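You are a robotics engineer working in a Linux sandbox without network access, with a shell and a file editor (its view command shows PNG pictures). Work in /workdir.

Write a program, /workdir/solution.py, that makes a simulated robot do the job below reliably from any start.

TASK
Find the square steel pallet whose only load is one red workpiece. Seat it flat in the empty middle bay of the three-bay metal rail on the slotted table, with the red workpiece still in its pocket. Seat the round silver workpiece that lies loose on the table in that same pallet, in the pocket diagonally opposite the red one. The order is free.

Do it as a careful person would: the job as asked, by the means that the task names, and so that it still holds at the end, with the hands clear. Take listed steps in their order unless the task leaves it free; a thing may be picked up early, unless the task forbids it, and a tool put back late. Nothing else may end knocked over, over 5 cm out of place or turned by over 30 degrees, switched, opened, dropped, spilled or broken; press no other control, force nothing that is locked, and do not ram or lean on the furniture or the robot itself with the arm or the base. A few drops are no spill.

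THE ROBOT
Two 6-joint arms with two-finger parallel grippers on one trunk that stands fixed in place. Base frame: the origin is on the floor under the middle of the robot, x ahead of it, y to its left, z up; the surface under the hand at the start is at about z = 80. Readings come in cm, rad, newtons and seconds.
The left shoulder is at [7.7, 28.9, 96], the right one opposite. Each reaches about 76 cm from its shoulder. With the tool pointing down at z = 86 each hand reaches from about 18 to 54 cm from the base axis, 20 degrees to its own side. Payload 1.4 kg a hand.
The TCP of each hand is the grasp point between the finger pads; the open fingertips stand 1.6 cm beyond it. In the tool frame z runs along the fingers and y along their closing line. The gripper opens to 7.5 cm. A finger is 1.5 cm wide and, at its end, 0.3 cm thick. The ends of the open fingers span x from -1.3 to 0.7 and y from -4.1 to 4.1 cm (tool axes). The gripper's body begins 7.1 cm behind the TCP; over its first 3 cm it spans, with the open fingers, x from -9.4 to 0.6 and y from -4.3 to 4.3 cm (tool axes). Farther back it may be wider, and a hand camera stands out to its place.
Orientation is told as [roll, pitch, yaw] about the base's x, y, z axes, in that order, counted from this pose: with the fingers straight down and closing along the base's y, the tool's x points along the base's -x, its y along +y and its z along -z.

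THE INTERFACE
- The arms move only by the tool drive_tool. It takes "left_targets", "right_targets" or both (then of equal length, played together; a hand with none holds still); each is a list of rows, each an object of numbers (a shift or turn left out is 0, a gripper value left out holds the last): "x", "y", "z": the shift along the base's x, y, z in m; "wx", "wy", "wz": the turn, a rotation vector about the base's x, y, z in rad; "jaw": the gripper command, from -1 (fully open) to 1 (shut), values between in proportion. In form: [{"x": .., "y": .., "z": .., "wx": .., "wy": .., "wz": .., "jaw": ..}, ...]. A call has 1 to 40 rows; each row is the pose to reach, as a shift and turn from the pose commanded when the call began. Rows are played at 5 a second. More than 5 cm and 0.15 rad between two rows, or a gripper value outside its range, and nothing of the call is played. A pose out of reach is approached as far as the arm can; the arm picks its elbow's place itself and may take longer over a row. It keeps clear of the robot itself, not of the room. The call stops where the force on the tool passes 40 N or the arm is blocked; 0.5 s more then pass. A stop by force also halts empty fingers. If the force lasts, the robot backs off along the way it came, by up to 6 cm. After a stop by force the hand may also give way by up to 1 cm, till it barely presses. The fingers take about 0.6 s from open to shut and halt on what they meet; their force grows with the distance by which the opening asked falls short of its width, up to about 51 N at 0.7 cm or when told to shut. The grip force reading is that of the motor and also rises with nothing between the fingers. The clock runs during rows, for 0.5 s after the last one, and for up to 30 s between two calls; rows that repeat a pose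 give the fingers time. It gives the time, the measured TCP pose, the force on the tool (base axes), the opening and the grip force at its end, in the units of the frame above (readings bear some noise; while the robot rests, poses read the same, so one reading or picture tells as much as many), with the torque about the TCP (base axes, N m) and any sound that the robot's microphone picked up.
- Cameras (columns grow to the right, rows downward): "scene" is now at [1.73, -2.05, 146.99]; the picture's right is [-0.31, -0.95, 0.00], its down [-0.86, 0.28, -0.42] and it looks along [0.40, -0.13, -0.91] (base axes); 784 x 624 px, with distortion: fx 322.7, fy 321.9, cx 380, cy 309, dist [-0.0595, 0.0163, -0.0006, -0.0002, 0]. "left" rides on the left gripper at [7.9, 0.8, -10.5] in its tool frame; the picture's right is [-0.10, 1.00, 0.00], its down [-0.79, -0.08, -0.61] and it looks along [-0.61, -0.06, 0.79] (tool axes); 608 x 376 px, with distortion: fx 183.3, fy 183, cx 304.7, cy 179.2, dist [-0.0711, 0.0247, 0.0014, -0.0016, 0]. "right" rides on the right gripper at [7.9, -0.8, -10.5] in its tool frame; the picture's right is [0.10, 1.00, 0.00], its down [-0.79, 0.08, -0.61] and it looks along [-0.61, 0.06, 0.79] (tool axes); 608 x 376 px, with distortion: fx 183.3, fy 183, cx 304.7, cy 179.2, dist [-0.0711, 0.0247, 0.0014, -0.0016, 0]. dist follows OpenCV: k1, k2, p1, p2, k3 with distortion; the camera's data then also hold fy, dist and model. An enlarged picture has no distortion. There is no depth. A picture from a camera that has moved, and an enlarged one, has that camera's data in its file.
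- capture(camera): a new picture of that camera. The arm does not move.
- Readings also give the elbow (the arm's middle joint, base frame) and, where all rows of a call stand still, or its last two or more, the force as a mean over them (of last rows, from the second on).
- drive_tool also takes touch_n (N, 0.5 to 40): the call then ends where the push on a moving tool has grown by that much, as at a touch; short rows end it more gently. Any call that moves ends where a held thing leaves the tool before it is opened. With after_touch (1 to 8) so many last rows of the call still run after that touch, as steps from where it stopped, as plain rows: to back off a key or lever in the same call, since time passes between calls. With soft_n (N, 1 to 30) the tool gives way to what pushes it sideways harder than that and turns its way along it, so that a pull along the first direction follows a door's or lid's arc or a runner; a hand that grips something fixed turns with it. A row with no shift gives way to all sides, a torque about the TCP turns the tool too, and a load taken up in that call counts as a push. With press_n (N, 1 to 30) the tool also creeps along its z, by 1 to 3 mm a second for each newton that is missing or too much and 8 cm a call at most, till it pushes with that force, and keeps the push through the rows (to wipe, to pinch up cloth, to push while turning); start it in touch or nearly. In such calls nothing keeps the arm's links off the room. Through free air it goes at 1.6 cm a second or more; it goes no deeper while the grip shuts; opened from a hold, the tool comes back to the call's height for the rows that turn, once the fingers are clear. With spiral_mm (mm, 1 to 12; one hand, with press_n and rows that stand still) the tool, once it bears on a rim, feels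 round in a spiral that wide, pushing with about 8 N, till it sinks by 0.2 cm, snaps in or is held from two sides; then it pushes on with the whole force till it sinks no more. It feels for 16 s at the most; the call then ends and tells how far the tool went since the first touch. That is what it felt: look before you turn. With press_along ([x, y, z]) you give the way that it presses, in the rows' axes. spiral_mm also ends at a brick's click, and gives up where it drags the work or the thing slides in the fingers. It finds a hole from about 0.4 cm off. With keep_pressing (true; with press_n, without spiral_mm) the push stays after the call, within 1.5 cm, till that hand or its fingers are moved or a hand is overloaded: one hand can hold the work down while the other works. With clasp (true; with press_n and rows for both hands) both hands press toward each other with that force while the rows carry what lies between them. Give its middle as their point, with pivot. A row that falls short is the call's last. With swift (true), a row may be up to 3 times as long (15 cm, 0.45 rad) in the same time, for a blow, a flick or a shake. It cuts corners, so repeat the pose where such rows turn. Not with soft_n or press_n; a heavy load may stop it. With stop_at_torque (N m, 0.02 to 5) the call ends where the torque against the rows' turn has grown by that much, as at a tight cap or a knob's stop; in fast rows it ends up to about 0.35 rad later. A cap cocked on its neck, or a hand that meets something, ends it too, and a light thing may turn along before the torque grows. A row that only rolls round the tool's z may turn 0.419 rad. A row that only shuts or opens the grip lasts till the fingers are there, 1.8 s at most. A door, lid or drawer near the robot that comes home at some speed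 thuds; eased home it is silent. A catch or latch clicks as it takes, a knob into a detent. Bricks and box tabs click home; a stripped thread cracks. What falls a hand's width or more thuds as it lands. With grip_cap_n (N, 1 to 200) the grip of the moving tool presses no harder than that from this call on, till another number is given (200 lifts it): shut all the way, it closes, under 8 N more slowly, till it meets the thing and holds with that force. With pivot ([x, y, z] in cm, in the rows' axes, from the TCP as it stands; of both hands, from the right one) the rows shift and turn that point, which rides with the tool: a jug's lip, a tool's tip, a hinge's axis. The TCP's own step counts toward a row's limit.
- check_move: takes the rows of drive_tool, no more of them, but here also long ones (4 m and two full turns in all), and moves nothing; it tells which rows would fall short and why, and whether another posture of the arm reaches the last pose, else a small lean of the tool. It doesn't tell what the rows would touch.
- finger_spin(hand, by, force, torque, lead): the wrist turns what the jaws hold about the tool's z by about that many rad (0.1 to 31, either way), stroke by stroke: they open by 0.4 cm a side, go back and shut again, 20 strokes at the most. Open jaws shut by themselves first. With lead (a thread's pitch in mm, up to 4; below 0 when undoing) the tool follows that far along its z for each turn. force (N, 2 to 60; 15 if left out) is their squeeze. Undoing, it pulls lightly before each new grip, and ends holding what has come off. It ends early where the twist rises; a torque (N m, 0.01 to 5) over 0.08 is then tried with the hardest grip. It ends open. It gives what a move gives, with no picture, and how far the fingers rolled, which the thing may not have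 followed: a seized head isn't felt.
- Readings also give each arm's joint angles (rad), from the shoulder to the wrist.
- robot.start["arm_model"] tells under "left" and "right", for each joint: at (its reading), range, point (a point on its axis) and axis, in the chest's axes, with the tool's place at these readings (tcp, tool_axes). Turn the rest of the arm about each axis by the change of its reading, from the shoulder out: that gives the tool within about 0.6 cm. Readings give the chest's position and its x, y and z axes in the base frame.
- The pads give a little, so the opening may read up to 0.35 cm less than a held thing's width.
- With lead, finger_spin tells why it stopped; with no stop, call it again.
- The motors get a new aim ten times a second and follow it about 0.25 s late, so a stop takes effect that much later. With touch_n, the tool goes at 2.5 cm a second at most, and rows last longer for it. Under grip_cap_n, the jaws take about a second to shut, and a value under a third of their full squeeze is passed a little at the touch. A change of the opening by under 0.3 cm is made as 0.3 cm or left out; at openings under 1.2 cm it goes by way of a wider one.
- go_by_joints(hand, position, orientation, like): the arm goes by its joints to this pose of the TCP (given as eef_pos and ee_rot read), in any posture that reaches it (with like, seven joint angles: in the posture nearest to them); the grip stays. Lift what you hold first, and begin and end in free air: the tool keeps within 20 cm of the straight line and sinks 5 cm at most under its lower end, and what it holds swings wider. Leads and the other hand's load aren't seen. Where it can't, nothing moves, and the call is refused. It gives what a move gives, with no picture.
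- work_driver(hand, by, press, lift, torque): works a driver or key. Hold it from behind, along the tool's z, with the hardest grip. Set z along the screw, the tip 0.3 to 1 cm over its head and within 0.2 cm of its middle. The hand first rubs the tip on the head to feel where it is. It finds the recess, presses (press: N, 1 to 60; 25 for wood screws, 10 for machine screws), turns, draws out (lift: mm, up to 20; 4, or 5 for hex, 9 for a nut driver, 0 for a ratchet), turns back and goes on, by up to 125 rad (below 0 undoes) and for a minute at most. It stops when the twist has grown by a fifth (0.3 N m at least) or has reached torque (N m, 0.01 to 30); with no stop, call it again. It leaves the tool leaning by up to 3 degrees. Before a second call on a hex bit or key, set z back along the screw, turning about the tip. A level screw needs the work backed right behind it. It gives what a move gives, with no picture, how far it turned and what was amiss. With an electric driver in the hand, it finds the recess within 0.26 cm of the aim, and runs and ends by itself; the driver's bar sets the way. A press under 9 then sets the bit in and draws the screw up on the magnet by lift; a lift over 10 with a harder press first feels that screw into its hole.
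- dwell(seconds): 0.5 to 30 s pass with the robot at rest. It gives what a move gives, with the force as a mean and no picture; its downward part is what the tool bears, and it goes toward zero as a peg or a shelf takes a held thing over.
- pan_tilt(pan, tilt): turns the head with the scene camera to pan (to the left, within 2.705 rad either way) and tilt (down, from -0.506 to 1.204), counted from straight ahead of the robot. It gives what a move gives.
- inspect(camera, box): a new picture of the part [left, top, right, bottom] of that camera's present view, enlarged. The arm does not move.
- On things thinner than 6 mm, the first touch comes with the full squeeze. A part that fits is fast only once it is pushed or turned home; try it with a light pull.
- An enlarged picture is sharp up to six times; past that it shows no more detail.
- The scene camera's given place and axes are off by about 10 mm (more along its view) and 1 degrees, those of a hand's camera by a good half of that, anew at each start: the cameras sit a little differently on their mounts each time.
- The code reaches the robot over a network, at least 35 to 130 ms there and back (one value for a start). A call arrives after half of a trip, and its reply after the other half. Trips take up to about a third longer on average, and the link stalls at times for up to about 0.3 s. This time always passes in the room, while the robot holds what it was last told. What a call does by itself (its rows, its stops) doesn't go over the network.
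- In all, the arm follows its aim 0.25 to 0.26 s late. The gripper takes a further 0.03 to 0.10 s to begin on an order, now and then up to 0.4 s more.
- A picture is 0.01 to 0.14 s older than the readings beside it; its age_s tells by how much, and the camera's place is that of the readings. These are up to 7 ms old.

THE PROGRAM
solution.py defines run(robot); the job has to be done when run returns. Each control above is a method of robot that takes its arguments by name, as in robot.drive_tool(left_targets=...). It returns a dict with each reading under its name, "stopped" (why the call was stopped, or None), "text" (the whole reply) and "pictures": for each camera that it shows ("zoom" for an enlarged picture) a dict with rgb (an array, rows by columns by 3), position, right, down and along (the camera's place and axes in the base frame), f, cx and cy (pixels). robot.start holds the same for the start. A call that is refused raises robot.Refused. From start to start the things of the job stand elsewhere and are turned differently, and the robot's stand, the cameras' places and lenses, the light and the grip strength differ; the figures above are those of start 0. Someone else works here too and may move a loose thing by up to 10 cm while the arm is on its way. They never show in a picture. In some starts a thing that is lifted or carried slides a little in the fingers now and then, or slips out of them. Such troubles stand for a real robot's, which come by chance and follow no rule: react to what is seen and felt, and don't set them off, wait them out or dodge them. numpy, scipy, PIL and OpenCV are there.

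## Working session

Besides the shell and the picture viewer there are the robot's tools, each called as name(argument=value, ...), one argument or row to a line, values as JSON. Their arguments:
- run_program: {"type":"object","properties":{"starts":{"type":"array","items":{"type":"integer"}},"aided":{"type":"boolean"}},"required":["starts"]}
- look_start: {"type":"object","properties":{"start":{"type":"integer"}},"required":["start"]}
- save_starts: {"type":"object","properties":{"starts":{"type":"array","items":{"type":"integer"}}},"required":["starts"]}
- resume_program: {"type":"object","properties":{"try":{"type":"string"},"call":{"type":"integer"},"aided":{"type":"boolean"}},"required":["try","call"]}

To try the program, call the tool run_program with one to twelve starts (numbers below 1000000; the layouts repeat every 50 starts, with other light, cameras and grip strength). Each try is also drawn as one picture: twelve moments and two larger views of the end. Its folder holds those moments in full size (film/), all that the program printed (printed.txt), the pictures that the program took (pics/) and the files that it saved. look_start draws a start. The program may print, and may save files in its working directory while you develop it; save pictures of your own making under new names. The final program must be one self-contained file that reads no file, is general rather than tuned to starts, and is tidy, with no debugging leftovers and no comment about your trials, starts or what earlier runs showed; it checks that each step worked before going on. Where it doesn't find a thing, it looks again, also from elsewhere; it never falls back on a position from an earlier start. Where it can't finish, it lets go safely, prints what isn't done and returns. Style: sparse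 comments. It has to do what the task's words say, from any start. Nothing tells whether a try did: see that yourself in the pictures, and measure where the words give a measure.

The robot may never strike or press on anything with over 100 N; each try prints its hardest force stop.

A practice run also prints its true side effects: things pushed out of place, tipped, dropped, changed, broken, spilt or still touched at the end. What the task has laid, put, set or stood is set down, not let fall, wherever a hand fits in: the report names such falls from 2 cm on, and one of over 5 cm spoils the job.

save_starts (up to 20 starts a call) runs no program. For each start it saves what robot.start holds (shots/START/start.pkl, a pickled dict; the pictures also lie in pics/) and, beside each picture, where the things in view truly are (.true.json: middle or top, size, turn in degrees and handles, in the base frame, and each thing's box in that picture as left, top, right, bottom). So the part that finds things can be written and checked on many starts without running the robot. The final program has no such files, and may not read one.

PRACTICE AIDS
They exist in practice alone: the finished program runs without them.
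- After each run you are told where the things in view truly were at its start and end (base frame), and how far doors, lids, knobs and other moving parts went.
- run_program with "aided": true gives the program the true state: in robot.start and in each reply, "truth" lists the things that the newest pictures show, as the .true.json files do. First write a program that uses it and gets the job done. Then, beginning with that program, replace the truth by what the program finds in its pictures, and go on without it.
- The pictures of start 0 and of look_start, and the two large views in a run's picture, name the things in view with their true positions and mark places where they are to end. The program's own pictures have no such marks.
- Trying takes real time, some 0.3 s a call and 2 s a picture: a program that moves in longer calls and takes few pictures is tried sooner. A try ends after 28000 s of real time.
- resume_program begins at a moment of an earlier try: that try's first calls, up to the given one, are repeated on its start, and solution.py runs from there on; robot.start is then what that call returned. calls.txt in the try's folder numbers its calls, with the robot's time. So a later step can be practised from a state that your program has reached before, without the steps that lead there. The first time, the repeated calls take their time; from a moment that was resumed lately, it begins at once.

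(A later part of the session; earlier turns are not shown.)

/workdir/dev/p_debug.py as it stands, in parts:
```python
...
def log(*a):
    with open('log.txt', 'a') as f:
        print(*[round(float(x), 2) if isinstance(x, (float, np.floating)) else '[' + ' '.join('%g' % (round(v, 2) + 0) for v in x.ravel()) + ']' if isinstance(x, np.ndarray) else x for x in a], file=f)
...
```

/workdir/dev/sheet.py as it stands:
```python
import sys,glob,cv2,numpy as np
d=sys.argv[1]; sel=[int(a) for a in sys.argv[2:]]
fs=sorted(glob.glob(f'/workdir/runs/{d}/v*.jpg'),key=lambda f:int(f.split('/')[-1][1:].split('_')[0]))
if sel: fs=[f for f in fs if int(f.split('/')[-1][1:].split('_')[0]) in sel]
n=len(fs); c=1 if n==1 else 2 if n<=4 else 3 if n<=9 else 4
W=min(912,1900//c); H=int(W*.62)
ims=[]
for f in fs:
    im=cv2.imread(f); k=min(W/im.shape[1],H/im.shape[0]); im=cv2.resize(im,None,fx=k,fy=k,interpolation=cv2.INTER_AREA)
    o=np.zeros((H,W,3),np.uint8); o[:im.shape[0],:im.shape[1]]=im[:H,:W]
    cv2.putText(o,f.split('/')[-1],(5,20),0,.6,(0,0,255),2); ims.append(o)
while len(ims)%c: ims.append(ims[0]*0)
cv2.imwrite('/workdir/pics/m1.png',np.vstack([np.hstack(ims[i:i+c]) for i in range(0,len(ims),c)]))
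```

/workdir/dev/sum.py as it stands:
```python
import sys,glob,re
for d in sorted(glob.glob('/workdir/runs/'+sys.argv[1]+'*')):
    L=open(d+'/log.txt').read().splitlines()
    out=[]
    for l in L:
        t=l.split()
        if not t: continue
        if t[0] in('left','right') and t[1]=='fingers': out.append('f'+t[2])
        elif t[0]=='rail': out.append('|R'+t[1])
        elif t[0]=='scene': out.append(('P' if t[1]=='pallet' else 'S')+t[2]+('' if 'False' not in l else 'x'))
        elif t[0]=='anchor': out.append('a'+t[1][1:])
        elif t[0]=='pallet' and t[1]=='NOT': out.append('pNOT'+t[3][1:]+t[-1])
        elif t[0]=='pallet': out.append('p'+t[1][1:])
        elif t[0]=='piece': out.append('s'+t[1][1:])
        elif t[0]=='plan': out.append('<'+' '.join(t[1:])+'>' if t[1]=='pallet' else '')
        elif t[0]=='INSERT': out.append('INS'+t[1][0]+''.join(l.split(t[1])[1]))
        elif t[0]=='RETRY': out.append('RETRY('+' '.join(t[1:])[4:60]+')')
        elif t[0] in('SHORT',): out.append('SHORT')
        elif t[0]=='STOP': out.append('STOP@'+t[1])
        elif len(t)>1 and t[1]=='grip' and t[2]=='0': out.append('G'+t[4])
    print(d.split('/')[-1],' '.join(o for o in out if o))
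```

run_program(
  starts=[17,18,19,22,23,24,26,27,28,31],
)

```text
start 17: the program ran to its end; ended at 77 s after 55 calls; force stops 0; side effects: none; picture: runs/021_start17/film.png
truly, at the start (base frame, cm): steel pallet three middle [60.0, -4.0, 81.0], turned -90.0 degrees; middle rail bay top [60.0, 8.4, 80.3], turned -90.0 degrees; silver workpiece middle [39.0, 14.6, 81.2], turned 112.0 degrees; front left pocket of pallet three top [57.3, -1.3, 80.6], turned -90.0 degrees; red workpiece middle [62.7, -6.7, 81.8], turned -90.0 degrees; steel pallet two middle [60.0, 20.8, 81.0], turned -90.0 degrees
truly, at the end (base frame, cm): steel pallet three middle [60.0, 8.7, 81.0], turned -90.0 degrees; middle rail bay top [60.0, 8.4, 80.3], turned -90.0 degrees; silver workpiece middle [57.4, 11.4, 81.8], turned 118.0 degrees; front left pocket of pallet three top [57.3, 11.4, 80.6], turned -90.0 degrees; near arm left jaw middle [50.0, -55.5, 81.8], slid to -0.0 (shut -0.4, open 1.7); near arm forearm middle [60.8, -53.7, 95.0], turned to 48.0 degrees (shut -30.0, open 60.0); steel pallet two middle [60.0, 20.8, 81.0], turned -90.0 degrees; red air valve middle [46.5, -56.8, 75.1], turned to 0.0 degrees (shut 0.0, open 90.0)
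truly, parts that move: near arm right jaw slides from -4 (shut) to 17 (open) mm: -0 at the start, -0 to -0 on the way, -0 at the end; near arm wrist turns from -60 (shut) to 70 (open) degrees: 2 at the start, 2 to 2 on the way, 2 at the end; near arm left jaw slides from -4 (shut) to 17 (open) mm: -0 at the start, -0 to -0 on the way, -0 at the end; near arm forearm turns from -30 (shut) to 60 (open) degrees: 48 at the start, 48 to 48 on the way, 48 at the end; red air valve turns from 0 (shut) to 90 (open) degrees: 0 at the start, 0 to 0 on the way, 0 at the end
Done: the pallet lies in the middle bay with both workpieces in their pockets.

start 18: the simulator could not run this start; take another

start 19: the program ran to its end; ended at 80 s after 56 calls; force stops 0; side effects: none; picture: runs/021_start19/film.png
truly, at the start (base frame, cm): steel pallet three middle [65.0, -4.0, 81.0], turned -90.0 degrees; middle rail bay top [65.0, 8.4, 80.3], turned -90.0 degrees; silver workpiece middle [37.7, 6.7, 81.2], turned -91.0 degrees; front left pocket of pallet three top [62.3, -1.3, 80.6], turned -90.0 degrees; near arm right jaw middle [55.0, -51.9, 81.8], slid to -0.0 (shut -0.4, open 1.7); near arm left jaw middle [55.0, -55.5, 81.8], slid to -0.0 (shut -0.4, open 1.7); near arm wrist middle [58.8, -53.7, 86.6], turned to 2.0 degrees (shut -60.0, open 70.0); red air valve middle [51.5, -56.8, 75.1], turned to 0.0 degrees (shut 0.0, open 90.0); steel pallet two middle [65.0, 20.8, 81.0], turned -90.0 degrees; near arm forearm middle [65.8, -53.7, 95.0], turned to 48.0 degrees (shut -30.0, open 60.0)
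truly, at the end (base frame, cm): steel pallet three middle [65.0, 8.5, 81.0], turned -89.0 degrees; middle rail bay top [65.0, 8.4, 80.3], turned -90.0 degrees; silver workpiece middle [62.4, 11.2, 81.8], turned -72.0 degrees; front left pocket of pallet three top [62.2, 11.1, 80.6], turned -89.0 degrees; near arm right jaw middle [55.0, -51.9, 81.8], slid to -0.0 (shut -0.4, open 1.7); near arm wrist middle [58.8, -53.7, 86.6], turned to 2.0 degrees (shut -60.0, open 70.0); near arm left jaw middle [55.0, -55.5, 81.8], slid to -0.0 (shut -0.4, open 1.7); red air valve middle [51.5, -56.8, 75.1], turned to 0.0 degrees (shut 0.0, open 90.0); near arm forearm middle [65.8, -53.7, 95.0], turned to 48.0 degrees (shut -30.0, open 60.0); steel pallet two middle [65.0, 20.8, 81.0], turned -90.0 degrees
truly, parts that move: near arm right jaw slides from -4 (shut) to 17 (open) mm: -0 at the start, -0 to -0 on the way, -0 at the end; near arm left jaw slides from -4 (shut) to 17 (open) mm: -0 at the start, -0 to -0 on the way, -0 at the end; near arm wrist turns from -60 (shut) to 70 (open) degrees: 2 at the start, 2 to 2 on the way, 2 at the end; red air valve turns from 0 (shut) to 90 (open) degrees: 0 at the start, 0 to 0 on the way, 0 at the end; near arm forearm turns from -30 (shut) to 60 (open) degrees: 48 at the start, 48 to 48 on the way, 48 at the end
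Done: the pallet lies in the middle bay with both workpieces in their pockets.

start 22: the program ran to its end; ended at 72 s after 52 calls; force stops 0; side effects: none; picture: runs/021_start22/film.png
truly, at the start (base frame, cm): steel pallet three middle [60.0, -4.0, 81.0], turned -90.0 degrees; middle rail bay top [60.0, 8.4, 80.3], turned -90.0 degrees; silver workpiece middle [47.5, -3.3, 81.2], turned 153.0 degrees; front left pocket of pallet three top [57.3, -1.3, 80.6], turned -90.0 degrees; steel pallet two middle [60.0, 20.8, 81.0], turned -90.0 degrees; red workpiece middle [62.7, -6.7, 81.8], turned -90.0 degrees
truly, at the end (base frame, cm): steel pallet three middle [60.1, 8.0, 81.0], turned -89.0 degrees; middle rail bay top [60.0, 8.4, 80.3], turned -90.0 degrees; silver workpiece middle [57.4, 10.7, 81.8], turned 173.0 degrees; front left pocket of pallet three top [57.4, 10.6, 80.6], turned -89.0 degrees; near arm right jaw middle [50.0, -51.9, 81.8], slid to -0.0 (shut -0.4, open 1.7); near arm wrist middle [53.7, -53.7, 86.6], turned to 2.0 degrees (shut -60.0, open 70.0); near arm left jaw middle [50.0, -55.5, 81.8], slid to -0.0 (shut -0.4, open 1.7); near arm forearm middle [60.8, -53.7, 95.0], turned to 48.0 degrees (shut -30.0, open 60.0); steel pallet two middle [60.0, 20.8, 81.0], turned -90.0 degrees; red air valve middle [46.5, -56.9, 75.1], turned to 0.0 degrees (shut 0.0, open 90.0)
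truly, parts that move: near arm right jaw slides from -4 (shut) to 17 (open) mm: -0 at the start, -0 to -0 on the way, -0 at the end; near arm wrist turns from -60 (shut) to 70 (open) degrees: 2 at the start, 2 to 2 on the way, 2 at the end; near arm left jaw slides from -4 (shut) to 17 (open) mm: -0 at the start, -0 to -0 on the way, -0 at the end; near arm forearm turns from -30 (shut) to 60 (open) degrees: 48 at the start, 48 to 48 on the way, 48 at the end; red air valve turns from 0 (shut) to 90 (open) degrees: 0 at the start, 0 to 0 on the way, 0 at the end
Done: the pallet lies in the middle bay with both workpieces in their pockets.

start 23: the program ran to its end; ended at 102 s after 77 calls; force stops 0; side effects: none; picture: runs/021_start23/film.png
truly, at the start (base frame, cm): steel pallet three middle [55.0, -9.0, 81.0], turned -90.0 degrees; middle rail bay top [55.0, 3.4, 80.3], turned -90.0 degrees; silver workpiece middle [37.6, 4.5, 81.2], turned -53.0 degrees; front left pocket of pallet three top [52.3, -6.3, 80.6], turned -90.0 degrees; red workpiece middle [57.7, -11.7, 81.8], turned -90.0 degrees; steel pallet two middle [55.0, 15.8, 81.0], turned -90.0 degrees
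truly, at the end (base frame, cm): steel pallet three middle [55.0, 3.5, 81.0], turned -91.0 degrees; middle rail bay top [55.0, 3.4, 80.3], turned -90.0 degrees; silver workpiece middle [52.5, 6.3, 81.8], turned -55.0 degrees; front left pocket of pallet three top [52.4, 6.3, 80.6], turned -91.0 degrees; near arm right jaw middle [45.0, -56.9, 81.8], slid to -0.0 (shut -0.4, open 1.7); steel pallet two middle [55.0, 15.8, 81.0], turned -90.0 degrees; near arm wrist middle [48.7, -58.7, 86.6], turned to 2.0 degrees (shut -60.0, open 70.0); near arm left jaw middle [45.0, -60.5, 81.8], slid to -0.0 (shut -0.4, open 1.7); near arm forearm middle [55.8, -58.7, 95.0], turned to 48.0 degrees (shut -30.0, open 60.0); red air valve middle [41.5, -61.9, 75.1], turned to 0.0 degrees (shut 0.0, open 90.0); near arm upper link middle [61.5, -59.7, 95.7], turned to 0.0 degrees (shut -12.0, open 40.0)
truly, parts that move: near arm right jaw slides from -4 (shut) to 17 (open) mm: -0 at the start, -0 to -0 on the way, -0 at the end; near arm wrist turns from -60 (shut) to 70 (open) degrees: 2 at the start, 2 to 2 on the way, 2 at the end; near arm left jaw slides from -4 (shut) to 17 (open) mm: -0 at the start, -0 to -0 on the way, -0 at the end; near arm forearm turns from -30 (shut) to 60 (open) degrees: 48 at the start, 48 to 48 on the way, 48 at the end; red air valve turns from 0 (shut) to 90 (open) degrees: 0 at the start, 0 to 0 on the way, 0 at the end; near arm upper link turns from -12 (shut) to 40 (open) degrees: 0 at the start, 0 to 0 on the way, 0 at the end
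Looking again: the left arm stopped (stopped in row 4 (left hand): the held thing left the tool; the commanded pose is now the measured one)
Looking again: the hand camera does not show the silver workpiece where it should be
Done: the pallet lies in the middle bay with both workpieces in their pockets.

start 24: the program ran to its end; ended at 80 s after 62 calls; force stops 0; side effects: none; picture: runs/021_start24/film.png
truly, at the start (base frame, cm): steel pallet three middle [55.0, -9.0, 81.0], turned -90.0 degrees; middle rail bay top [55.0, 3.4, 80.3], turned -90.0 degrees; silver workpiece middle [42.7, -0.9, 81.2], turned 111.0 degrees; front left pocket of pallet three top [52.3, -6.3, 80.6], turned -90.0 degrees; red workpiece middle [57.7, -11.7, 81.8], turned -90.0 degrees; steel pallet two middle [55.0, 15.8, 81.0], turned -90.0 degrees
truly, at the end (base frame, cm): steel pallet three middle [54.8, 3.4, 81.0], turned -87.0 degrees; middle rail bay top [55.0, 3.4, 80.3], turned -90.0 degrees; silver workpiece middle [52.1, 6.0, 81.8], turned 119.0 degrees; front left pocket of pallet three top [52.0, 6.0, 80.6], turned -87.0 degrees; near arm right jaw middle [45.0, -56.9, 81.8], slid to -0.0 (shut -0.4, open 1.7); near arm wrist middle [48.7, -58.7, 86.6], turned to 2.0 degrees (shut -60.0, open 70.0); steel pallet two middle [55.0, 15.8, 81.0], turned -90.0 degrees; near arm left jaw middle [45.0, -60.5, 81.8], slid to -0.0 (shut -0.4, open 1.7); near arm forearm middle [55.8, -58.7, 95.0], turned to 48.0 degrees (shut -30.0, open 60.0); red air valve middle [41.5, -61.9, 75.1], turned to 0.0 degrees (shut 0.0, open 90.0); near arm upper link middle [61.5, -59.7, 95.7], turned to 0.0 degrees (shut -12.0, open 40.0)
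truly, parts that move: near arm right jaw slides from -4 (shut) to 17 (open) mm: -0 at the start, -0 to -0 on the way, -0 at the end; near arm wrist turns from -60 (shut) to 70 (open) degrees: 2 at the start, 2 to 2 on the way, 2 at the end; near arm left jaw slides from -4 (shut) to 17 (open) mm: -0 at the start, -0 to -0 on the way, -0 at the end; near arm forearm turns from -30 (shut) to 60 (open) degrees: 48 at the start, 48 to 48 on the way, 48 at the end; red air valve turns from 0 (shut) to 90 (open) degrees: 0 at the start, 0 to 0 on the way, 0 at the end; near arm upper link turns from -12 (shut) to 40 (open) degrees: 0 at the start, 0 to 0 on the way, 0 at the end
Looking again: the hand camera does not show the silver workpiece where it should be
Done: the pallet lies in the middle bay with both workpieces in their pockets.

start 26: the program ran to its end; ended at 102 s after 70 calls; force stops 0; side effects: none; picture: runs/021_start26/film.png
truly, at the start (base frame, cm): steel pallet three middle [65.0, -4.0, 81.0], turned -90.0 degrees; middle rail bay top [65.0, 8.4, 80.3], turned -90.0 degrees; silver workpiece middle [37.1, -0.3, 81.2], turned 38.0 degrees; front left pocket of pallet three top [62.3, -1.3, 80.6], turned -90.0 degrees; red workpiece middle [67.7, -6.7, 81.8], turned -90.0 degrees
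truly, at the end (base frame, cm): steel pallet three middle [65.4, 7.0, 81.3], turned -90.0 degrees; middle rail bay top [65.0, 8.4, 80.3], turned -90.0 degrees; silver workpiece middle [37.1, -0.3, 81.2], turned 38.0 degrees; front left pocket of pallet three top [62.7, 9.7, 80.7], turned -90.0 degrees; near arm right jaw middle [55.0, -51.9, 81.8], slid to -0.0 (shut -0.4, open 1.7); near arm wrist middle [58.7, -53.7, 86.6], turned to 2.0 degrees (shut -60.0, open 70.0); near arm left jaw middle [55.0, -55.5, 81.8], slid to -0.0 (shut -0.4, open 1.7); steel pallet two middle [65.0, 20.8, 81.0], turned -90.0 degrees; red air valve middle [51.5, -56.9, 75.1], turned to 0.0 degrees (shut 0.0, open 90.0); near arm forearm middle [65.8, -53.7, 95.0], turned to 48.0 degrees (shut -30.0, open 60.0)
truly, parts that move: near arm right jaw slides from -4 (shut) to 17 (open) mm: -0 at the start, -0 to -0 on the way, -0 at the end; near arm wrist turns from -60 (shut) to 70 (open) degrees: 2 at the start, 2 to 2 on the way, 2 at the end; near arm left jaw slides from -4 (shut) to 17 (open) mm: -0 at the start, -0 to -0 on the way, -0 at the end; red air valve turns from 0 (shut) to 90 (open) degrees: 0 at the start, 0 to 0 on the way, 0 at the end; near arm forearm turns from -30 (shut) to 60 (open) degrees: 48 at the start, 48 to 48 on the way, 48 at the end
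Looking again: something holds the left hand up
Looking again: something holds the left hand up
Looking again: something holds the left hand up
Looking again: something holds the left hand up
Looking again: something holds the left hand up
Looking again: something holds the left hand up
Looking again: something holds the left hand up
Looking again: something holds the left hand up
Looking again: something holds the left hand up
Looking again: something holds the left hand up
Looking again: something holds the left hand up
Looking again: something holds the left hand up
Looking again: something holds the left hand up
Looking again: something holds the left hand up
Looking again: something holds the left hand up
Looking again: something holds the left hand up
Looking again: something holds the left hand up
Looking again: something holds the left hand up
Looking again: something holds the left hand up
Looking again: something holds the left hand up
Looking again: something holds the left hand up
Looking again: something holds the left hand up
Looking again: something holds the left hand up
Looking again: something holds the left hand up
Not done: seating the pallet in the middle bay; seating the silver workpiece in its pocket

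start 27: the simulator could not run this start; take another

start 28: the program ran to its end; ended at 72 s after 53 calls; force stops 0; side effects: none; picture: runs/021_start28/film.png
truly, at the start (base frame, cm): steel pallet three middle [55.0, -4.0, 81.0], turned -90.0 degrees; middle rail bay top [55.0, 8.4, 80.3], turned -90.0 degrees; silver workpiece middle [35.4, -5.3, 81.2], turned 20.0 degrees; front left pocket of pallet three top [52.3, -1.3, 80.6], turned -90.0 degrees; steel pallet two middle [55.0, 20.8, 81.0], turned -90.0 degrees; red workpiece middle [57.7, -6.7, 81.8], turned -90.0 degrees
truly, at the end (base frame, cm): steel pallet three middle [55.0, 8.5, 81.0], turned -86.0 degrees; middle rail bay top [55.0, 8.4, 80.3], turned -90.0 degrees; silver workpiece middle [52.1, 11.0, 81.8], turned 47.0 degrees; front left pocket of pallet three top [52.1, 11.0, 80.6], turned -86.0 degrees; near arm right jaw middle [45.0, -51.9, 81.8], slid to -0.0 (shut -0.4, open 1.7); near arm wrist middle [48.7, -53.7, 86.6], turned to 2.0 degrees (shut -60.0, open 70.0); near arm left jaw middle [45.0, -55.5, 81.8], slid to -0.0 (shut -0.4, open 1.7); near arm forearm middle [55.8, -53.7, 95.0], turned to 48.0 degrees (shut -30.0, open 60.0); steel pallet two middle [55.0, 20.8, 81.0], turned -90.0 degrees; red air valve middle [41.5, -56.9, 75.1], turned to 0.0 degrees (shut 0.0, open 90.0); near arm upper link middle [61.5, -54.7, 95.7], turned to 0.0 degrees (shut -12.0, open 40.0); near arm turret middle [62.6, -53.4, 87.1], turned to 0.0 degrees (shut -110.0, open 12.0); red workpiece middle [57.8, 6.0, 81.8], turned -86.0 degrees
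truly, parts that move: near arm right jaw slides from -4 (shut) to 17 (open) mm: -0 at the start, -0 to -0 on the way, -0 at the end; near arm wrist turns from -60 (shut) to 70 (open) degrees: 2 at the start, 2 to 2 on the way, 2 at the end; near arm left jaw slides from -4 (shut) to 17 (open) mm: -0 at the start, -0 to -0 on the way, -0 at the end; near arm forearm turns from -30 (shut) to 60 (open) degrees: 48 at the start, 48 to 48 on the way, 48 at the end; red air valve turns from 0 (shut) to 90 (open) degrees: 0 at the start, 0 to 0 on the way, 0 at the end; near arm upper link turns from -12 (shut) to 40 (open) degrees: 0 at the start, 0 to 0 on the way, 0 at the end; near arm turret turns from -110 (shut) to 12 (open) degrees: 0 at the start, 0 to 0 on the way, 0 at the end
Done: the pallet lies in the middle bay with both workpieces in their pockets.

start 31: the program ran to its end; ended at 94 s after 69 calls; force stops 0; side effects: none; picture: runs/021_start31/film.png
truly, at the start (base frame, cm): steel pallet three middle [55.0, -4.0, 81.0], turned -90.0 degrees; middle rail bay top [55.0, 8.4, 80.3], turned -90.0 degrees; silver workpiece middle [41.6, 5.0, 81.2], turned -6.0 degrees; front left pocket of pallet three top [52.3, -1.3, 80.6], turned -90.0 degrees; steel pallet two middle [55.0, 20.8, 81.0], turned -90.0 degrees; red workpiece middle [57.7, -6.7, 81.8], turned -90.0 degrees
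truly, at the end (base frame, cm): steel pallet three middle [55.0, 8.5, 81.0], turned -91.0 degrees; middle rail bay top [55.0, 8.4, 80.3], turned -90.0 degrees; silver workpiece middle [52.5, 11.2, 81.8], turned 8.0 degrees; front left pocket of pallet three top [52.3, 11.2, 80.6], turned -91.0 degrees; near arm right jaw middle [45.0, -51.9, 81.8], slid to -0.0 (shut -0.4, open 1.7); near arm wrist middle [48.7, -53.7, 86.6], turned to 2.0 degrees (shut -60.0, open 70.0); near arm left jaw middle [45.0, -55.5, 81.8], slid to -0.0 (shut -0.4, open 1.7); near arm forearm middle [55.8, -53.7, 95.0], turned to 48.0 degrees (shut -30.0, open 60.0); steel pallet two middle [55.0, 20.8, 81.0], turned -90.0 degrees; red air valve middle [41.5, -56.9, 75.1], turned to 0.0 degrees (shut 0.0, open 90.0); near arm upper link middle [61.5, -54.7, 95.7], turned to 0.0 degrees (shut -12.0, open 40.0); near arm turret middle [62.6, -53.4, 87.1], turned to 0.0 degrees (shut -110.0, open 12.0)
truly, parts that move: near arm right jaw slides from -4 (shut) to 17 (open) mm: -0 at the start, -0 to -0 on the way, -0 at the end; near arm wrist turns from -60 (shut) to 70 (open) degrees: 2 at the start, 2 to 2 on the way, 2 at the end; near arm left jaw slides from -4 (shut) to 17 (open) mm: -0 at the start, -0 to -0 on the way, -0 at the end; near arm forearm turns from -30 (shut) to 60 (open) degrees: 48 at the start, 48 to 48 on the way, 48 at the end; red air valve turns from 0 (shut) to 90 (open) degrees: 0 at the start, 0 to 0 on the way, 0 at the end; near arm upper link turns from -12 (shut) to 40 (open) degrees: 0 at the start, 0 to 0 on the way, 0 at the end; near arm turret turns from -110 (shut) to 12 (open) degrees: 0 at the start, 0 to 0 on the way, 0 at the end
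Looking again: the left arm stopped (stopped in row 12 (left hand): the held thing left the tool; the commanded pose is now the measured one)
Done: the pallet lies in the middle bay with both workpieces in their pockets.
```

```bash
cd /workdir; head -60 runs/021_start26/log.txt | cut -c1-260; python3 dev/sum.py 021 | cut -c1-700
```

```text
left fingers 0.78 [-0.56 0.34 0.73 -0.33 -0.04 0.15]
right fingers 0.76 [0.5 -0.52 0.63 0.24 0.03 -0.19]
l 3.2 to [27 33 102] err [-0.03 0.16 -0.15 0.66 0.39 0.27] sag [0 0 0] q3 1.72 Fz -1.9 w 7.5
r 5.5 to [27 -33 102] err [-0.08 -0.11 0.13 -0.18 -0.37 -0.41] sag [0 0 0] q3 1.72 Fz 0.5 w 7.5
rail 0.61 [64.63 9.6 80.53]
scene pallet 0.62 0.62 [-0.01 -12.4 0.28 -0.07 0.15 -89.83] [np.True_, np.True_, np.True_] v1
scene piece 0.56 [37.06 0.22 81.31] 0.07 True v2
plan pallet left 1 50.0 0.65
l 14.1 to [61.6 0 90.1] err [-0.37 0.2 -0.17 0.4 0.61 -0.46] sag [-0.1 -0.1 0.1] q3 1.0 Fz -0.5 w 4.9
  anchor 0.54 [0.34 -0.84 -0.09 0.67 0 -2.13]
  anchor 0.56 [0.01 -0.01 -0.04 0.26 0.06 0.11]
  pallet 0.53 [-0.01 -12.38 0.05 -0.3 -0.07 -0.21] corner [-3.74 -3.64 8.07] tilt 49.59 v3
plan pallet left 1 52.0 0.45
l 17.1 to [63.7 -2.1 86.1] err [0.03 -0.06 -0.22 -0.21 -0.01 0.12] sag [0.1 -0.5 -0.2] q3 0.72 Fz 0.5 w 4.9
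  anchor 0.51 [-0.15 -0.09 0 -0.09 0 -0.06]
  pallet 0.52 [0.05 -12.44 -0.02 -0.36 -0.12 0.01] corner [-0.65 -0.47 4.07] tilt 52.02 v4
l 19.1 to [64.5 -2.8 83.8] err [-0.02 0.02 0.2 -0.27 0.09 -0.2] sag [0 -0.7 0.1] q3 0.62 Fz -0.3 w 4.9
l 20.7 to [64.5 -2.8 81.7] err [0.04 -0.05 0.35 -0.16 -0.16 -0.05] sag [0.1 -0.6 0] q3 0.66 Fz 1.6 w 4.9
  anchor 0.51 [0.04 0.37 0.02 -0.24 0 0.77]
  pallet 0.38 [0.19 -12.6 -0.06 0.88 -0.62 -0.02] corner [0.37 -0.04 0.31] tilt 52.61 v5
left grip 0 -> 3.27 50.4 at [64.74 -3.5 82.39] F [-0.6, 0.6, 1.2]
l 24.6 to [64.6 -3.5 84.2] err [-0.19 -0.01 -0.16 0.65 0.46 0.08] sag [0.1 -0.6 0] q3 0.64 Fz -4.2 w 3.27
  anchor 0.46 [0.09 -0.4 0.22 -0.39 -0.39 -0.65]
  pallet 0.47 [-0.57 -11.82 1.64 1.33 1.98 -0.68] corner [0.99 0.56 0.4] tilt 54.67 v6
l 26.5 to [64.8 -3.8 83.9] err [-0.08 0.12 0.09 0.01 0.3 0.16] sag [0 -0.2 -0.7] q3 0.66 Fz -1.8 w 3.27
  anchor 0.42 [-0.01 0.08 -0.03 -0.05 0.06 -0.05]
  pallet 0.44 [-0.77 -12.61 1.75 1.35 0.24 0.35] corner [0.93 1.25 0.55] tilt 55.56 v7
l 28.3 to [65.5 -3.7 84.1] err [-0.27 -0.08 0.18 0.22 0.33 -0.08] sag [0.1 -0.4 -0.8] q3 0.59 Fz -1.9 w 3.27
l 29.3 to [65.5 -3.7 84.1] err [-0.26 -0.09 0.08 0.03 0.62 -0.38] sag [0.4 -0.6 -1.1] q3 0.57 Fz -1.1 w 3.27
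  anchor 0.45 [0.21 0.33 -0.07 0 -0.03 0.31]
  pallet 0.42 [-0.5 -13 1.92 -0.05 0.49 -0.88] corner [0.93 1.26 0.54] tilt 55.4 v8
l 33.4 to [65.5 8.9 84.1] err [-0.65 -0.35 -0.8 -0.38 1.93 -0.79] sag [0.4 -0.3 -1.6] q3 1.12 Fz -4.0 w 3.27
l 34.3 to [65.5 8.9 84.1] err [-0.69 -0.22 -0.88 0.03 1.85 -0.61] sag [0.1 -0.2 -2.3] q3 1.12 Fz -3.3 w 3.27
l 35.3 to [65.5 8.9 84.1] err [-0.67 -0.18 -0.83 0.15 1.7 -0.59] sag [-0.1 -0.4 -2.8] q3 1.13 Fz -4.9 w 3.27
  anchor 0.4 [0 0 -0.11 0.6 -0.13 0.08]
  pallet 0.45 [-1.19 0.05 1 -0.63 2.93 -1.15] corner [1.14 1.72 0.63] tilt 56.05 v9
l 37.2 to [65.9 8.6 84.2] err [-1.05 -0.07 -0.72 0.17 2.89 -0.56] sag [-0.3 -0.5 -3.4] q3 1.12 Fz -1.9 w 3.27
l 38.2 to [65.9 8.6 84.2] err [-1.05 -0.03 -0.85 0.27 2.98 -0.47] sag [-0.2 -0.7 -4.6] q3 1.12 Fz -0.1 w 3.27
l 39.2 to [65.9 8.6 84.2] err [-1.02 -0.01 -0.81 0.34 2.96 -0.39] sag [-0.2 -0.9 -5.8] q3 1.11 Fz -0.6 w 3.27
  anchor 0.4 [-0.01 0.09 0 0.15 0.23 0.46]
  pallet 0.48 [-0.97 -0.06 1.15 -0.03 1.73 -0.1] corner [1.17 1.57 0.44] tilt 55.16 v10
l 41.1 to [65.8 8.6 84] err [-0.87 -0.01 -0.6 -0.09 2.1 -0.17] sag [-0.2 -1.1 -7] q3 1.1 Fz -0.5 w 3.27
l 42.1 to [65.8 8.6 84] err [-0.89 0 -0.64 0.03 2.4 -0.2] sag [0.1 -1.7 -7.5] q3 1.09 Fz -1.6 w 3.27
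l 43.0 to [65.8 8.6 84] err [-0.84 0.02 -0.52 0.14 2.55 -0.11] sag [0.2 -2.1 -8.4] q3 1.08 Fz -0.4 w 3.27
  anchor 0.42 [0.15 0.05 0.02 -0.46 -0.55 -0.25]
  pallet 0.4 [-1.22 -0.02 1.27 0.44 3.45 1.19] corner [1.2 1.69 0.45] tilt 55.27 v11
l 45.1 to [65.9 8.6 83] err [-1 -0.21 -0.13 -0.16 3.1 -0.44] sag [0.3 -2.1 -9.6] q3 1.07 Fz 1.1 w 3.27
l 46.2 to [65.9 8.6 83] err [-1.02 -0.2 -0.18 -0.16 3.1 -0.44] sag [0.5 -1.9 -10.8] q3 1.07 Fz 2.9 w 3.27
l 47.2 to [65.9 8.6 83] err [-0.99 -0.22 -0.24 -0.29 2.95 -0.37] sag [0.6 -1.7 -12] q3 1.08 Fz 4.0 w 3.27
l 48.1 to [65.9 8.6 83] err [-1.04 -0.28 -0.34 -0.49 2.89 -0.59] sag [0.8 -1.6 -13.2] q3 1.09 Fz 3.9 w 3.27
l 49.7 to [65.9 8.6 82] err [-0.99 -0.3 0.56 -0.55 2.66 -0.59] sag [1 -1.8 -14.4] q3 1.09 Fz 6.4 w 3.27
l 50.7 to [64.9 8.3 82.6] err [-0.09 -0.03 -0.15 -0.14 0.06 -0.1] sag [1 -1.8 -14.4] q3 1.1 Fz 5.4 w 3.27
left grip 4.6 -> 4.6 1.7 at [65.36 8.34 82.77] F [-10.8, 1.7, 3.4]
l 54.0 to [63.6 10.1 88.8] err [3.33 0.6 2.19 0.12 -9.51 1.58] sag [1 -1.8 -14.4] q3 1.17 Fz 0.2 w 4.55
RETRY something holds the left hand up
l 57.6 to [27 33 102] err [3.87 1.47 0.04 3.74 -8.71 -0.55] sag [1 -1.8 -14.4] q3 1.67 Fz 2.5 w 4.55
RETRY something holds the left hand up
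l 59.3 to [27 33 102] err [3.92 1.56 0.16 3.89 -8.86 -0.53] sag [1 -1.8 -14.4] q3 1.67 Fz 1.4 w 4.55
RETRY something holds the left hand up
l 61.1 to [27 33 102] err [3.86 1.49 0.06 3.65 -8.77 -0.55] sag [1 -1.8 -14.4] q3 1.67 Fz 1.0 w 4.55
021_start17 f0.77 f0.8 |R0.65 P0.62 S0.65 <pallet left 1 42.0 0.8> a.56 a.54 p.6 <pallet left 1 42.0 0.8> a.54 p.59 a.52 p.55 G3.32 a.48 p.58 a.48 p.59 a.51 p.59 s.59 s.52 s.56 G3.88 a.54 p.6 s.53 INST [0.15 0.01 0.11] a.58 p.6 s.47 P0.53x S0.55
021_start19 f0.8 f0.8 |R0.64 P0.6 S0.56 <pallet left 1 50.0 0.45> a.57 a.56 p.63 <pallet left 1 50.0 0.65> a.5 p.62 a.51 p.55 G3.25 a.47 p.6 a.45 p.61 a.53 p.64 s.63 s.62 s.62 G3.87 a.52 p.52 s.68 INST [0.09 -0.3 0.08] a.55 p.46 s.53 P0.52x S0.61
021_start22 f0.75 f0.74 |R0.6 P0.63 S0.64 <pallet left 1 40.0 0.8> a.56 a.57 p.58 <pallet left 1 44.0 0.8> a.54 p.57 a.48 p.5 G3.26 a.46 p.54 a.42 p.52 a.51 p.54 s.54 s.59 s.65 G3.87 a.53 p.47 s.51 INST [0.19 -0.17 0.29] a.56 p.45 s.41 P0.52x S0.6
021_start23 f0.76 f0.73 |R0.64 P0.61 S0.67 <pallet left 1 34.0 0.8> a.6 a.6 p.62 <pallet left 1 40.0 0.8> a.56 p.63 a.48 p.59 G3.31 a.51 p.61 a.51 p.6 a.56 p.59 s.56 s.69 s.7 G3.86 STOP@51.6 RETRY(left arm stopped (stopped in row 4 (left hand): the held) P0.61 S0.22 S0.66 s.58 s.08 RETRY(hand camera does not show the silver workpiece where it ) P0.61 S0.21 S0.7 s.61 s.67 s.68 G3.86 a.52 p.54 s.58 INST [0.11 0.12 0.08] a.58 p.54 s.52 P0.53x S0.64
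021_start24 f0.81 f0.76 |R0.63 P0.62 S0.64 <pallet left 1 38.0 0.8> a.61 a.62 p.62 <pallet left 1 40.0 0.8> a.56 p.64 a.51 p.56 G3.32 a.51 p.62 a.51 p.59 a.54 p.62 s.54 s.1 RETRY(hand camera does not show the silver workpiece where it ) P0.62 S0.24 S0.68 s.57 s.63 s.64 G3.88 a.54 p.58 s.63 INST [-0.06 -0.15 0.05] a.58 p.56 s.49 P0.56x S0.63
021_start26 f0.78 f0.76 |R0.61 P0.62 S0.56 <pallet left 1 50.0 0.65> a.54 a.56 p.53 <pallet left 1 52.0 0.45> a.51 p.52 a.51 p.38 G3.27 a.46 p.47 a.42 p.44 a.45 p.42 a.4 p.45 a.4 p.48 a.42 p.4 RETRY(thing holds the left hand up) RETRY(thing holds the left hand up) RETRY(thing holds the left hand up) RETRY(thing holds the left hand up) RETRY(thing holds the left hand up) RETRY(thing holds the left hand up) RETRY(thing holds the left hand up) RETRY(thing holds the left hand up) RETRY(thing holds the left hand up) RETRY(thing holds the left hand up) RETRY(thing holds the left hand up) RETRY(thing holds the left hand up) RETRY(thing holds the left hand up) RETRY(thing holds the left hand up) RET
021_start28 f0.73 f0.76 |R0.64 P0.62 S0.55 <pallet left 1 30.0 0.8> a.6 a.62 p.6 <pallet left 1 34.0 0.8> a.57 p.6 a.51 p.59 G3.26 a.55 p.62 a.53 p.6 a.56 p.57 s.65 s.71 s.68 G3.89 a.55 p.62 s.56 INST [0.06 -0.07 0.18] a.57 p.54 s.51 P0.54x S0.58
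021_start31 f0.72 f0.72 |R0.63 P0.64 S0.69 <pallet left 1 32.0 0.8> a.51 a.53 p.51 <pallet left 1 30.0 0.8> a.52 p.51 a.49 p.49 G3.25 a.51 p.51 STOP@30.1 RETRY(left arm stopped (stopped in row 12 (left hand): the hel) P0.59 S0.21 S0.69 <pallet left 1 24.0 0.8> a.5 p.52 <pallet left 1 24.0 0.8> a.49 p.47 a.47 p.49 G3.28 a.47 p.48 a.5 p.48 a.49 p.51 s.48 s.56 s.6 G3.86 a.49 p.52 s.51 INST [0.03 -0.14 0.03] a.54 p.5 s.37 P0.51x S0.6
```

View /workdir/runs/021_start26/film.png

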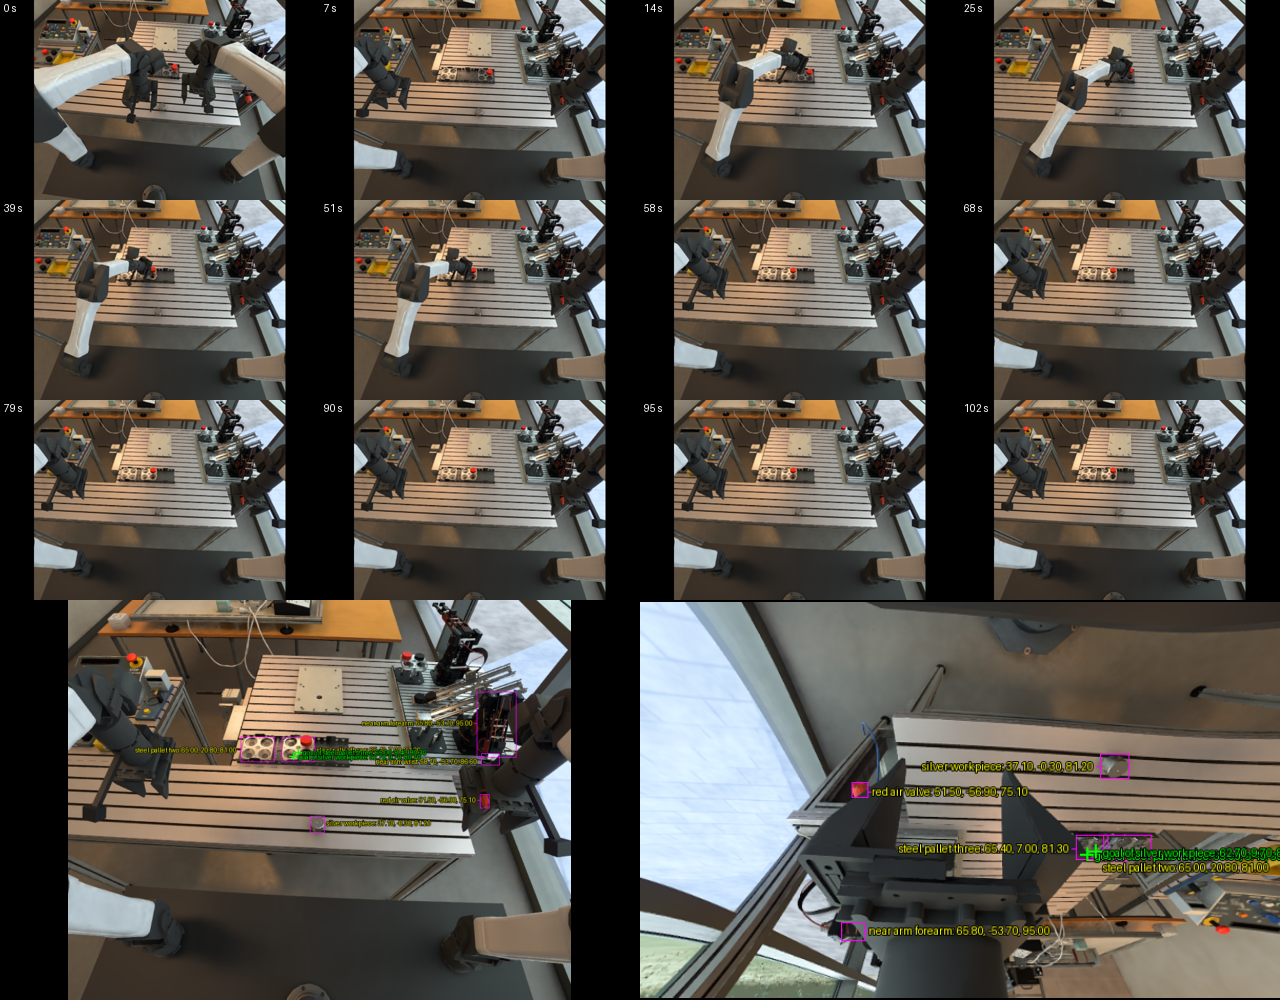

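```bash
cd /workdir; python3 dev/sheet.py 021_start26 5 6 7 9
```

```text
(no output)
```

View /workdir/pics/m1.png

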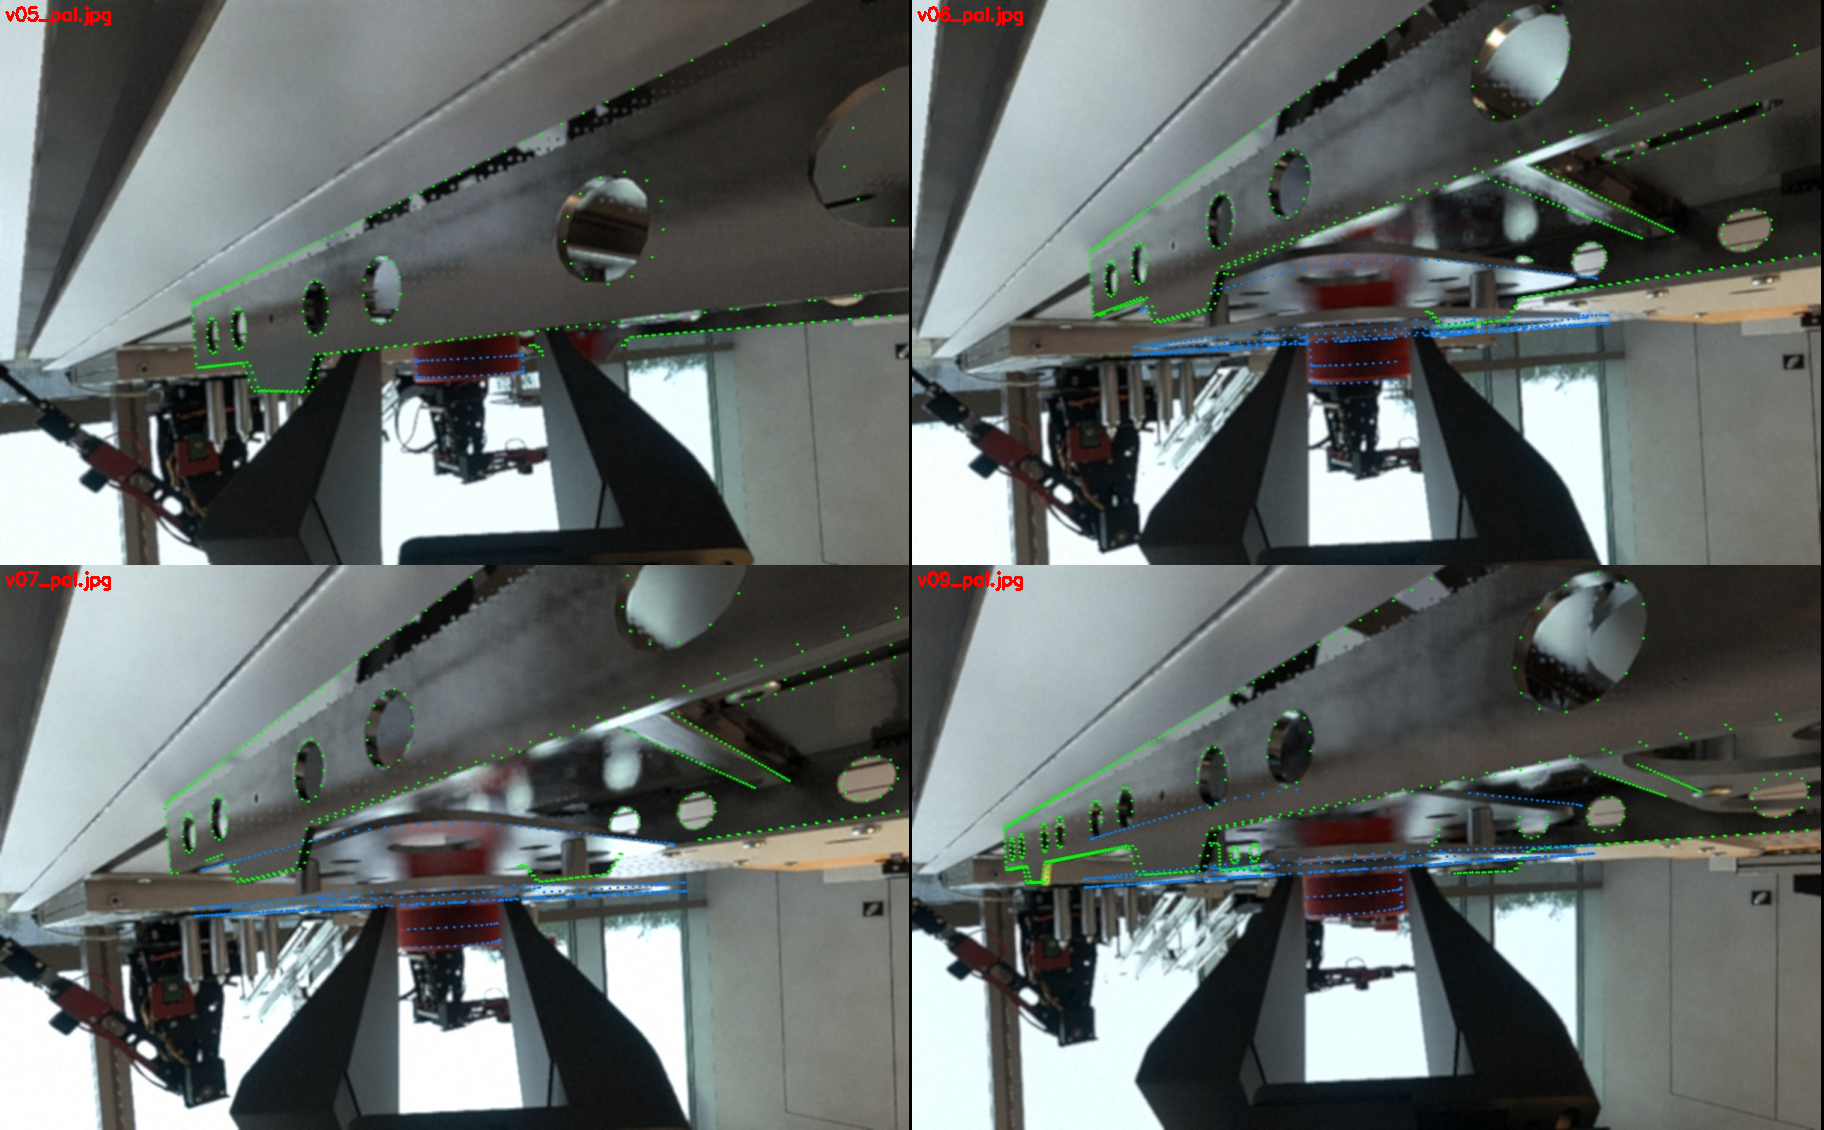

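```bash
cd /workdir; cat > dev/t15.py <<'E'
import glob,re,numpy as np,sys
for d in sorted(sum([glob.glob('/workdir/runs/'+p+'*') for p in sys.argv[1:]],[])):
    out=[];state=0;last=None
    for l in open(d+'/log.txt'):
        m=re.search(r'^  pallet (\S+) \[(.*?)\] corner \[(.*?)\] tilt (\S+)',l)
        if m:
            c=np.array(m[3].split(),float); last='(%.2f %.2f %.2f|%.0f)'%((c[0]+c[1])/2**.5,(c[1]-c[0])/2**.5,c[2],float(m[4]))
            if state: out.append(last)
            if state==2: out[-1]='END'+m[2]; state=0
        if re.search(r'grip 0 -> 3\.[0-5]',l): out.append('\n   G'+last); state=1
        if 'grip 4.6' in l: state=2
        if 'STOP' in l and state: out.append('SLIP'); state=0
    print(d.split('/')[-1],' '.join(out))
E
python3 dev/t15.py 015 016 021
```

```text
015_start0 
   G(-0.04 -0.19 0.31|38) (-0.27 0.00 0.36|38) (-0.28 -0.01 0.37|38) (-0.26 0.01 0.36|38) END0.05 0.05 -0.08 -0.17 -0.08 0.06
015_start1 
   G(-0.18 -0.19 0.32|40) (0.33 -0.01 0.41|37) (0.33 -0.01 0.42|37) END0.11 0.17 -0.19 0.13 -0.41 0.52
015_start4 
   G(0.05 0.11 0.33|50) (0.17 0.03 0.50|51) (0.21 0.05 0.50|51) END-0.19 0.04 -0.07 -0.02 -0.07 0.62
015_start9 
   G(0.00 -0.07 0.29|38) (-0.29 -0.01 0.37|38) (-0.29 -0.01 0.37|38) END0.01 0.12 -0.1 -0.16 -0.1 0.42
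016_start10 
   G(0.08 -0.04 0.32|40) (-0.25 -0.01 0.39|40) (-0.23 -0.01 0.38|39) END0.08 -0.03 -0.07 -0.09 -0.02 -0.36
016_start11 
   G(-0.27 0.03 0.33|32) (-0.33 0.01 0.33|32) (-0.33 0.01 0.33|32) END0.01 0.07 -0.09 -0.32 -0.18 -0.6
016_start12 
   G(-0.18 -0.01 0.31|30) (-0.33 0.00 0.34|30) (-0.32 0.01 0.34|30) END0.13 0.07 -0.11 -0.29 -0.16 -0.01
016_start16 
   G(-0.09 -0.01 0.35|32) (0.41 0.01 0.35|32) (0.41 0.01 0.34|32) END0.02 0.21 -0.09 -0.26 -0.72 -0.41
016_start2 
   G(0.04 -0.11 0.32|34) (-0.31 0.00 0.33|34) (-0.30 -0.01 0.32|34) END0.44 0.13 -0.07 -0.4 0.04 -0.05
016_start29 
   G(0.13 -0.01 0.33|44) (-0.10 0.00 0.49|45) (-0.11 0.01 0.49|45) (-0.11 0.00 0.50|45) END0 0.07 -0.06 0.06 -0.09 -0.04
016_start5 
   G(-0.11 0.02 0.35|32) (-0.35 0.01 0.36|33) (-0.36 -0.01 0.35|33) END0 0 -0.08 -0.28 -0.21 -1.08
016_start6 
   G(0.15 0.11 0.33|43) (-0.18 0.00 0.41|43) SLIP 
   G(-0.13 -0.10 0.31|28) (-0.38 0.01 0.34|29) (-0.39 0.01 0.34|29) END-0.14 -0.05 -0.09 -0.2 0.04 -0.11
016_start7 
   G(0.18 0.15 0.32|44) (-0.27 -0.03 0.44|42) (-0.24 -0.01 0.42|41) (-0.25 -0.02 0.44|42) END-0.1 0.05 -0.08 -0.13 -0.14 -0.07
016_start8 
   G(-0.10 0.08 0.35|30) (-0.11 0.08 1.91|30) SLIP 
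   G(-0.03 -0.10 0.35|30) (-0.38 0.00 0.36|30) (-0.37 -0.01 0.35|30) (-0.38 0.00 0.36|31) END0.04 0.01 -0.08 -0.4 0.05 -0.27
021_start17 
   G(0.15 -0.11 0.32|42) (-0.23 0.00 0.39|40) (-0.23 0.01 0.39|40) END0.08 0.13 -0.1 -0.2 -0.09 -0.07
021_start19 
   G(-0.07 0.06 0.28|49) (0.11 -0.01 0.51|51) (0.13 0.01 0.50|51) END-0.17 0.17 -0.09 -0.09 -0.11 0.15
021_start22 
   G(0.31 0.04 0.31|44) (-0.08 -0.01 0.55|45) (-0.06 0.02 0.59|45) END-0.07 -0.17 -0.04 0.02 -0.12 0.28
021_start23 
   G(0.04 0.06 0.30|40) (-0.24 0.01 0.39|39) (-0.25 0.01 0.39|39) END0.09 0 -0.08 -0.11 -0.15 -0.2
021_start24 
   G(0.01 0.19 0.30|40) (-0.23 -0.01 0.36|39) (-0.23 -0.01 0.36|39) END0.04 0.11 -0.09 -0.16 -0.09 -0.05
021_start26 
   G(0.23 -0.29 0.31|53) (1.10 -0.30 0.40|55) (1.54 0.23 0.55|56) (1.55 0.23 0.54|55) (2.02 0.41 0.63|56) (1.94 0.28 0.44|55) (2.04 0.35 0.45|55)
021_start28 
   G(-0.08 -0.06 0.30|34) (-0.31 0.00 0.30|34) (-0.31 0.00 0.30|34) END0.25 0.25 -0.1 -0.22 -0.16 1.38
021_start31 
   G(-0.35 0.08 0.33|30) (-0.35 -0.01 0.35|30) SLIP 
   G(-0.25 -0.13 0.39|24) (-0.45 0.00 0.37|24) (-0.45 0.00 0.38|24) END0.07 0.01 -0.07 -0.39 -0.02 -0.11
```

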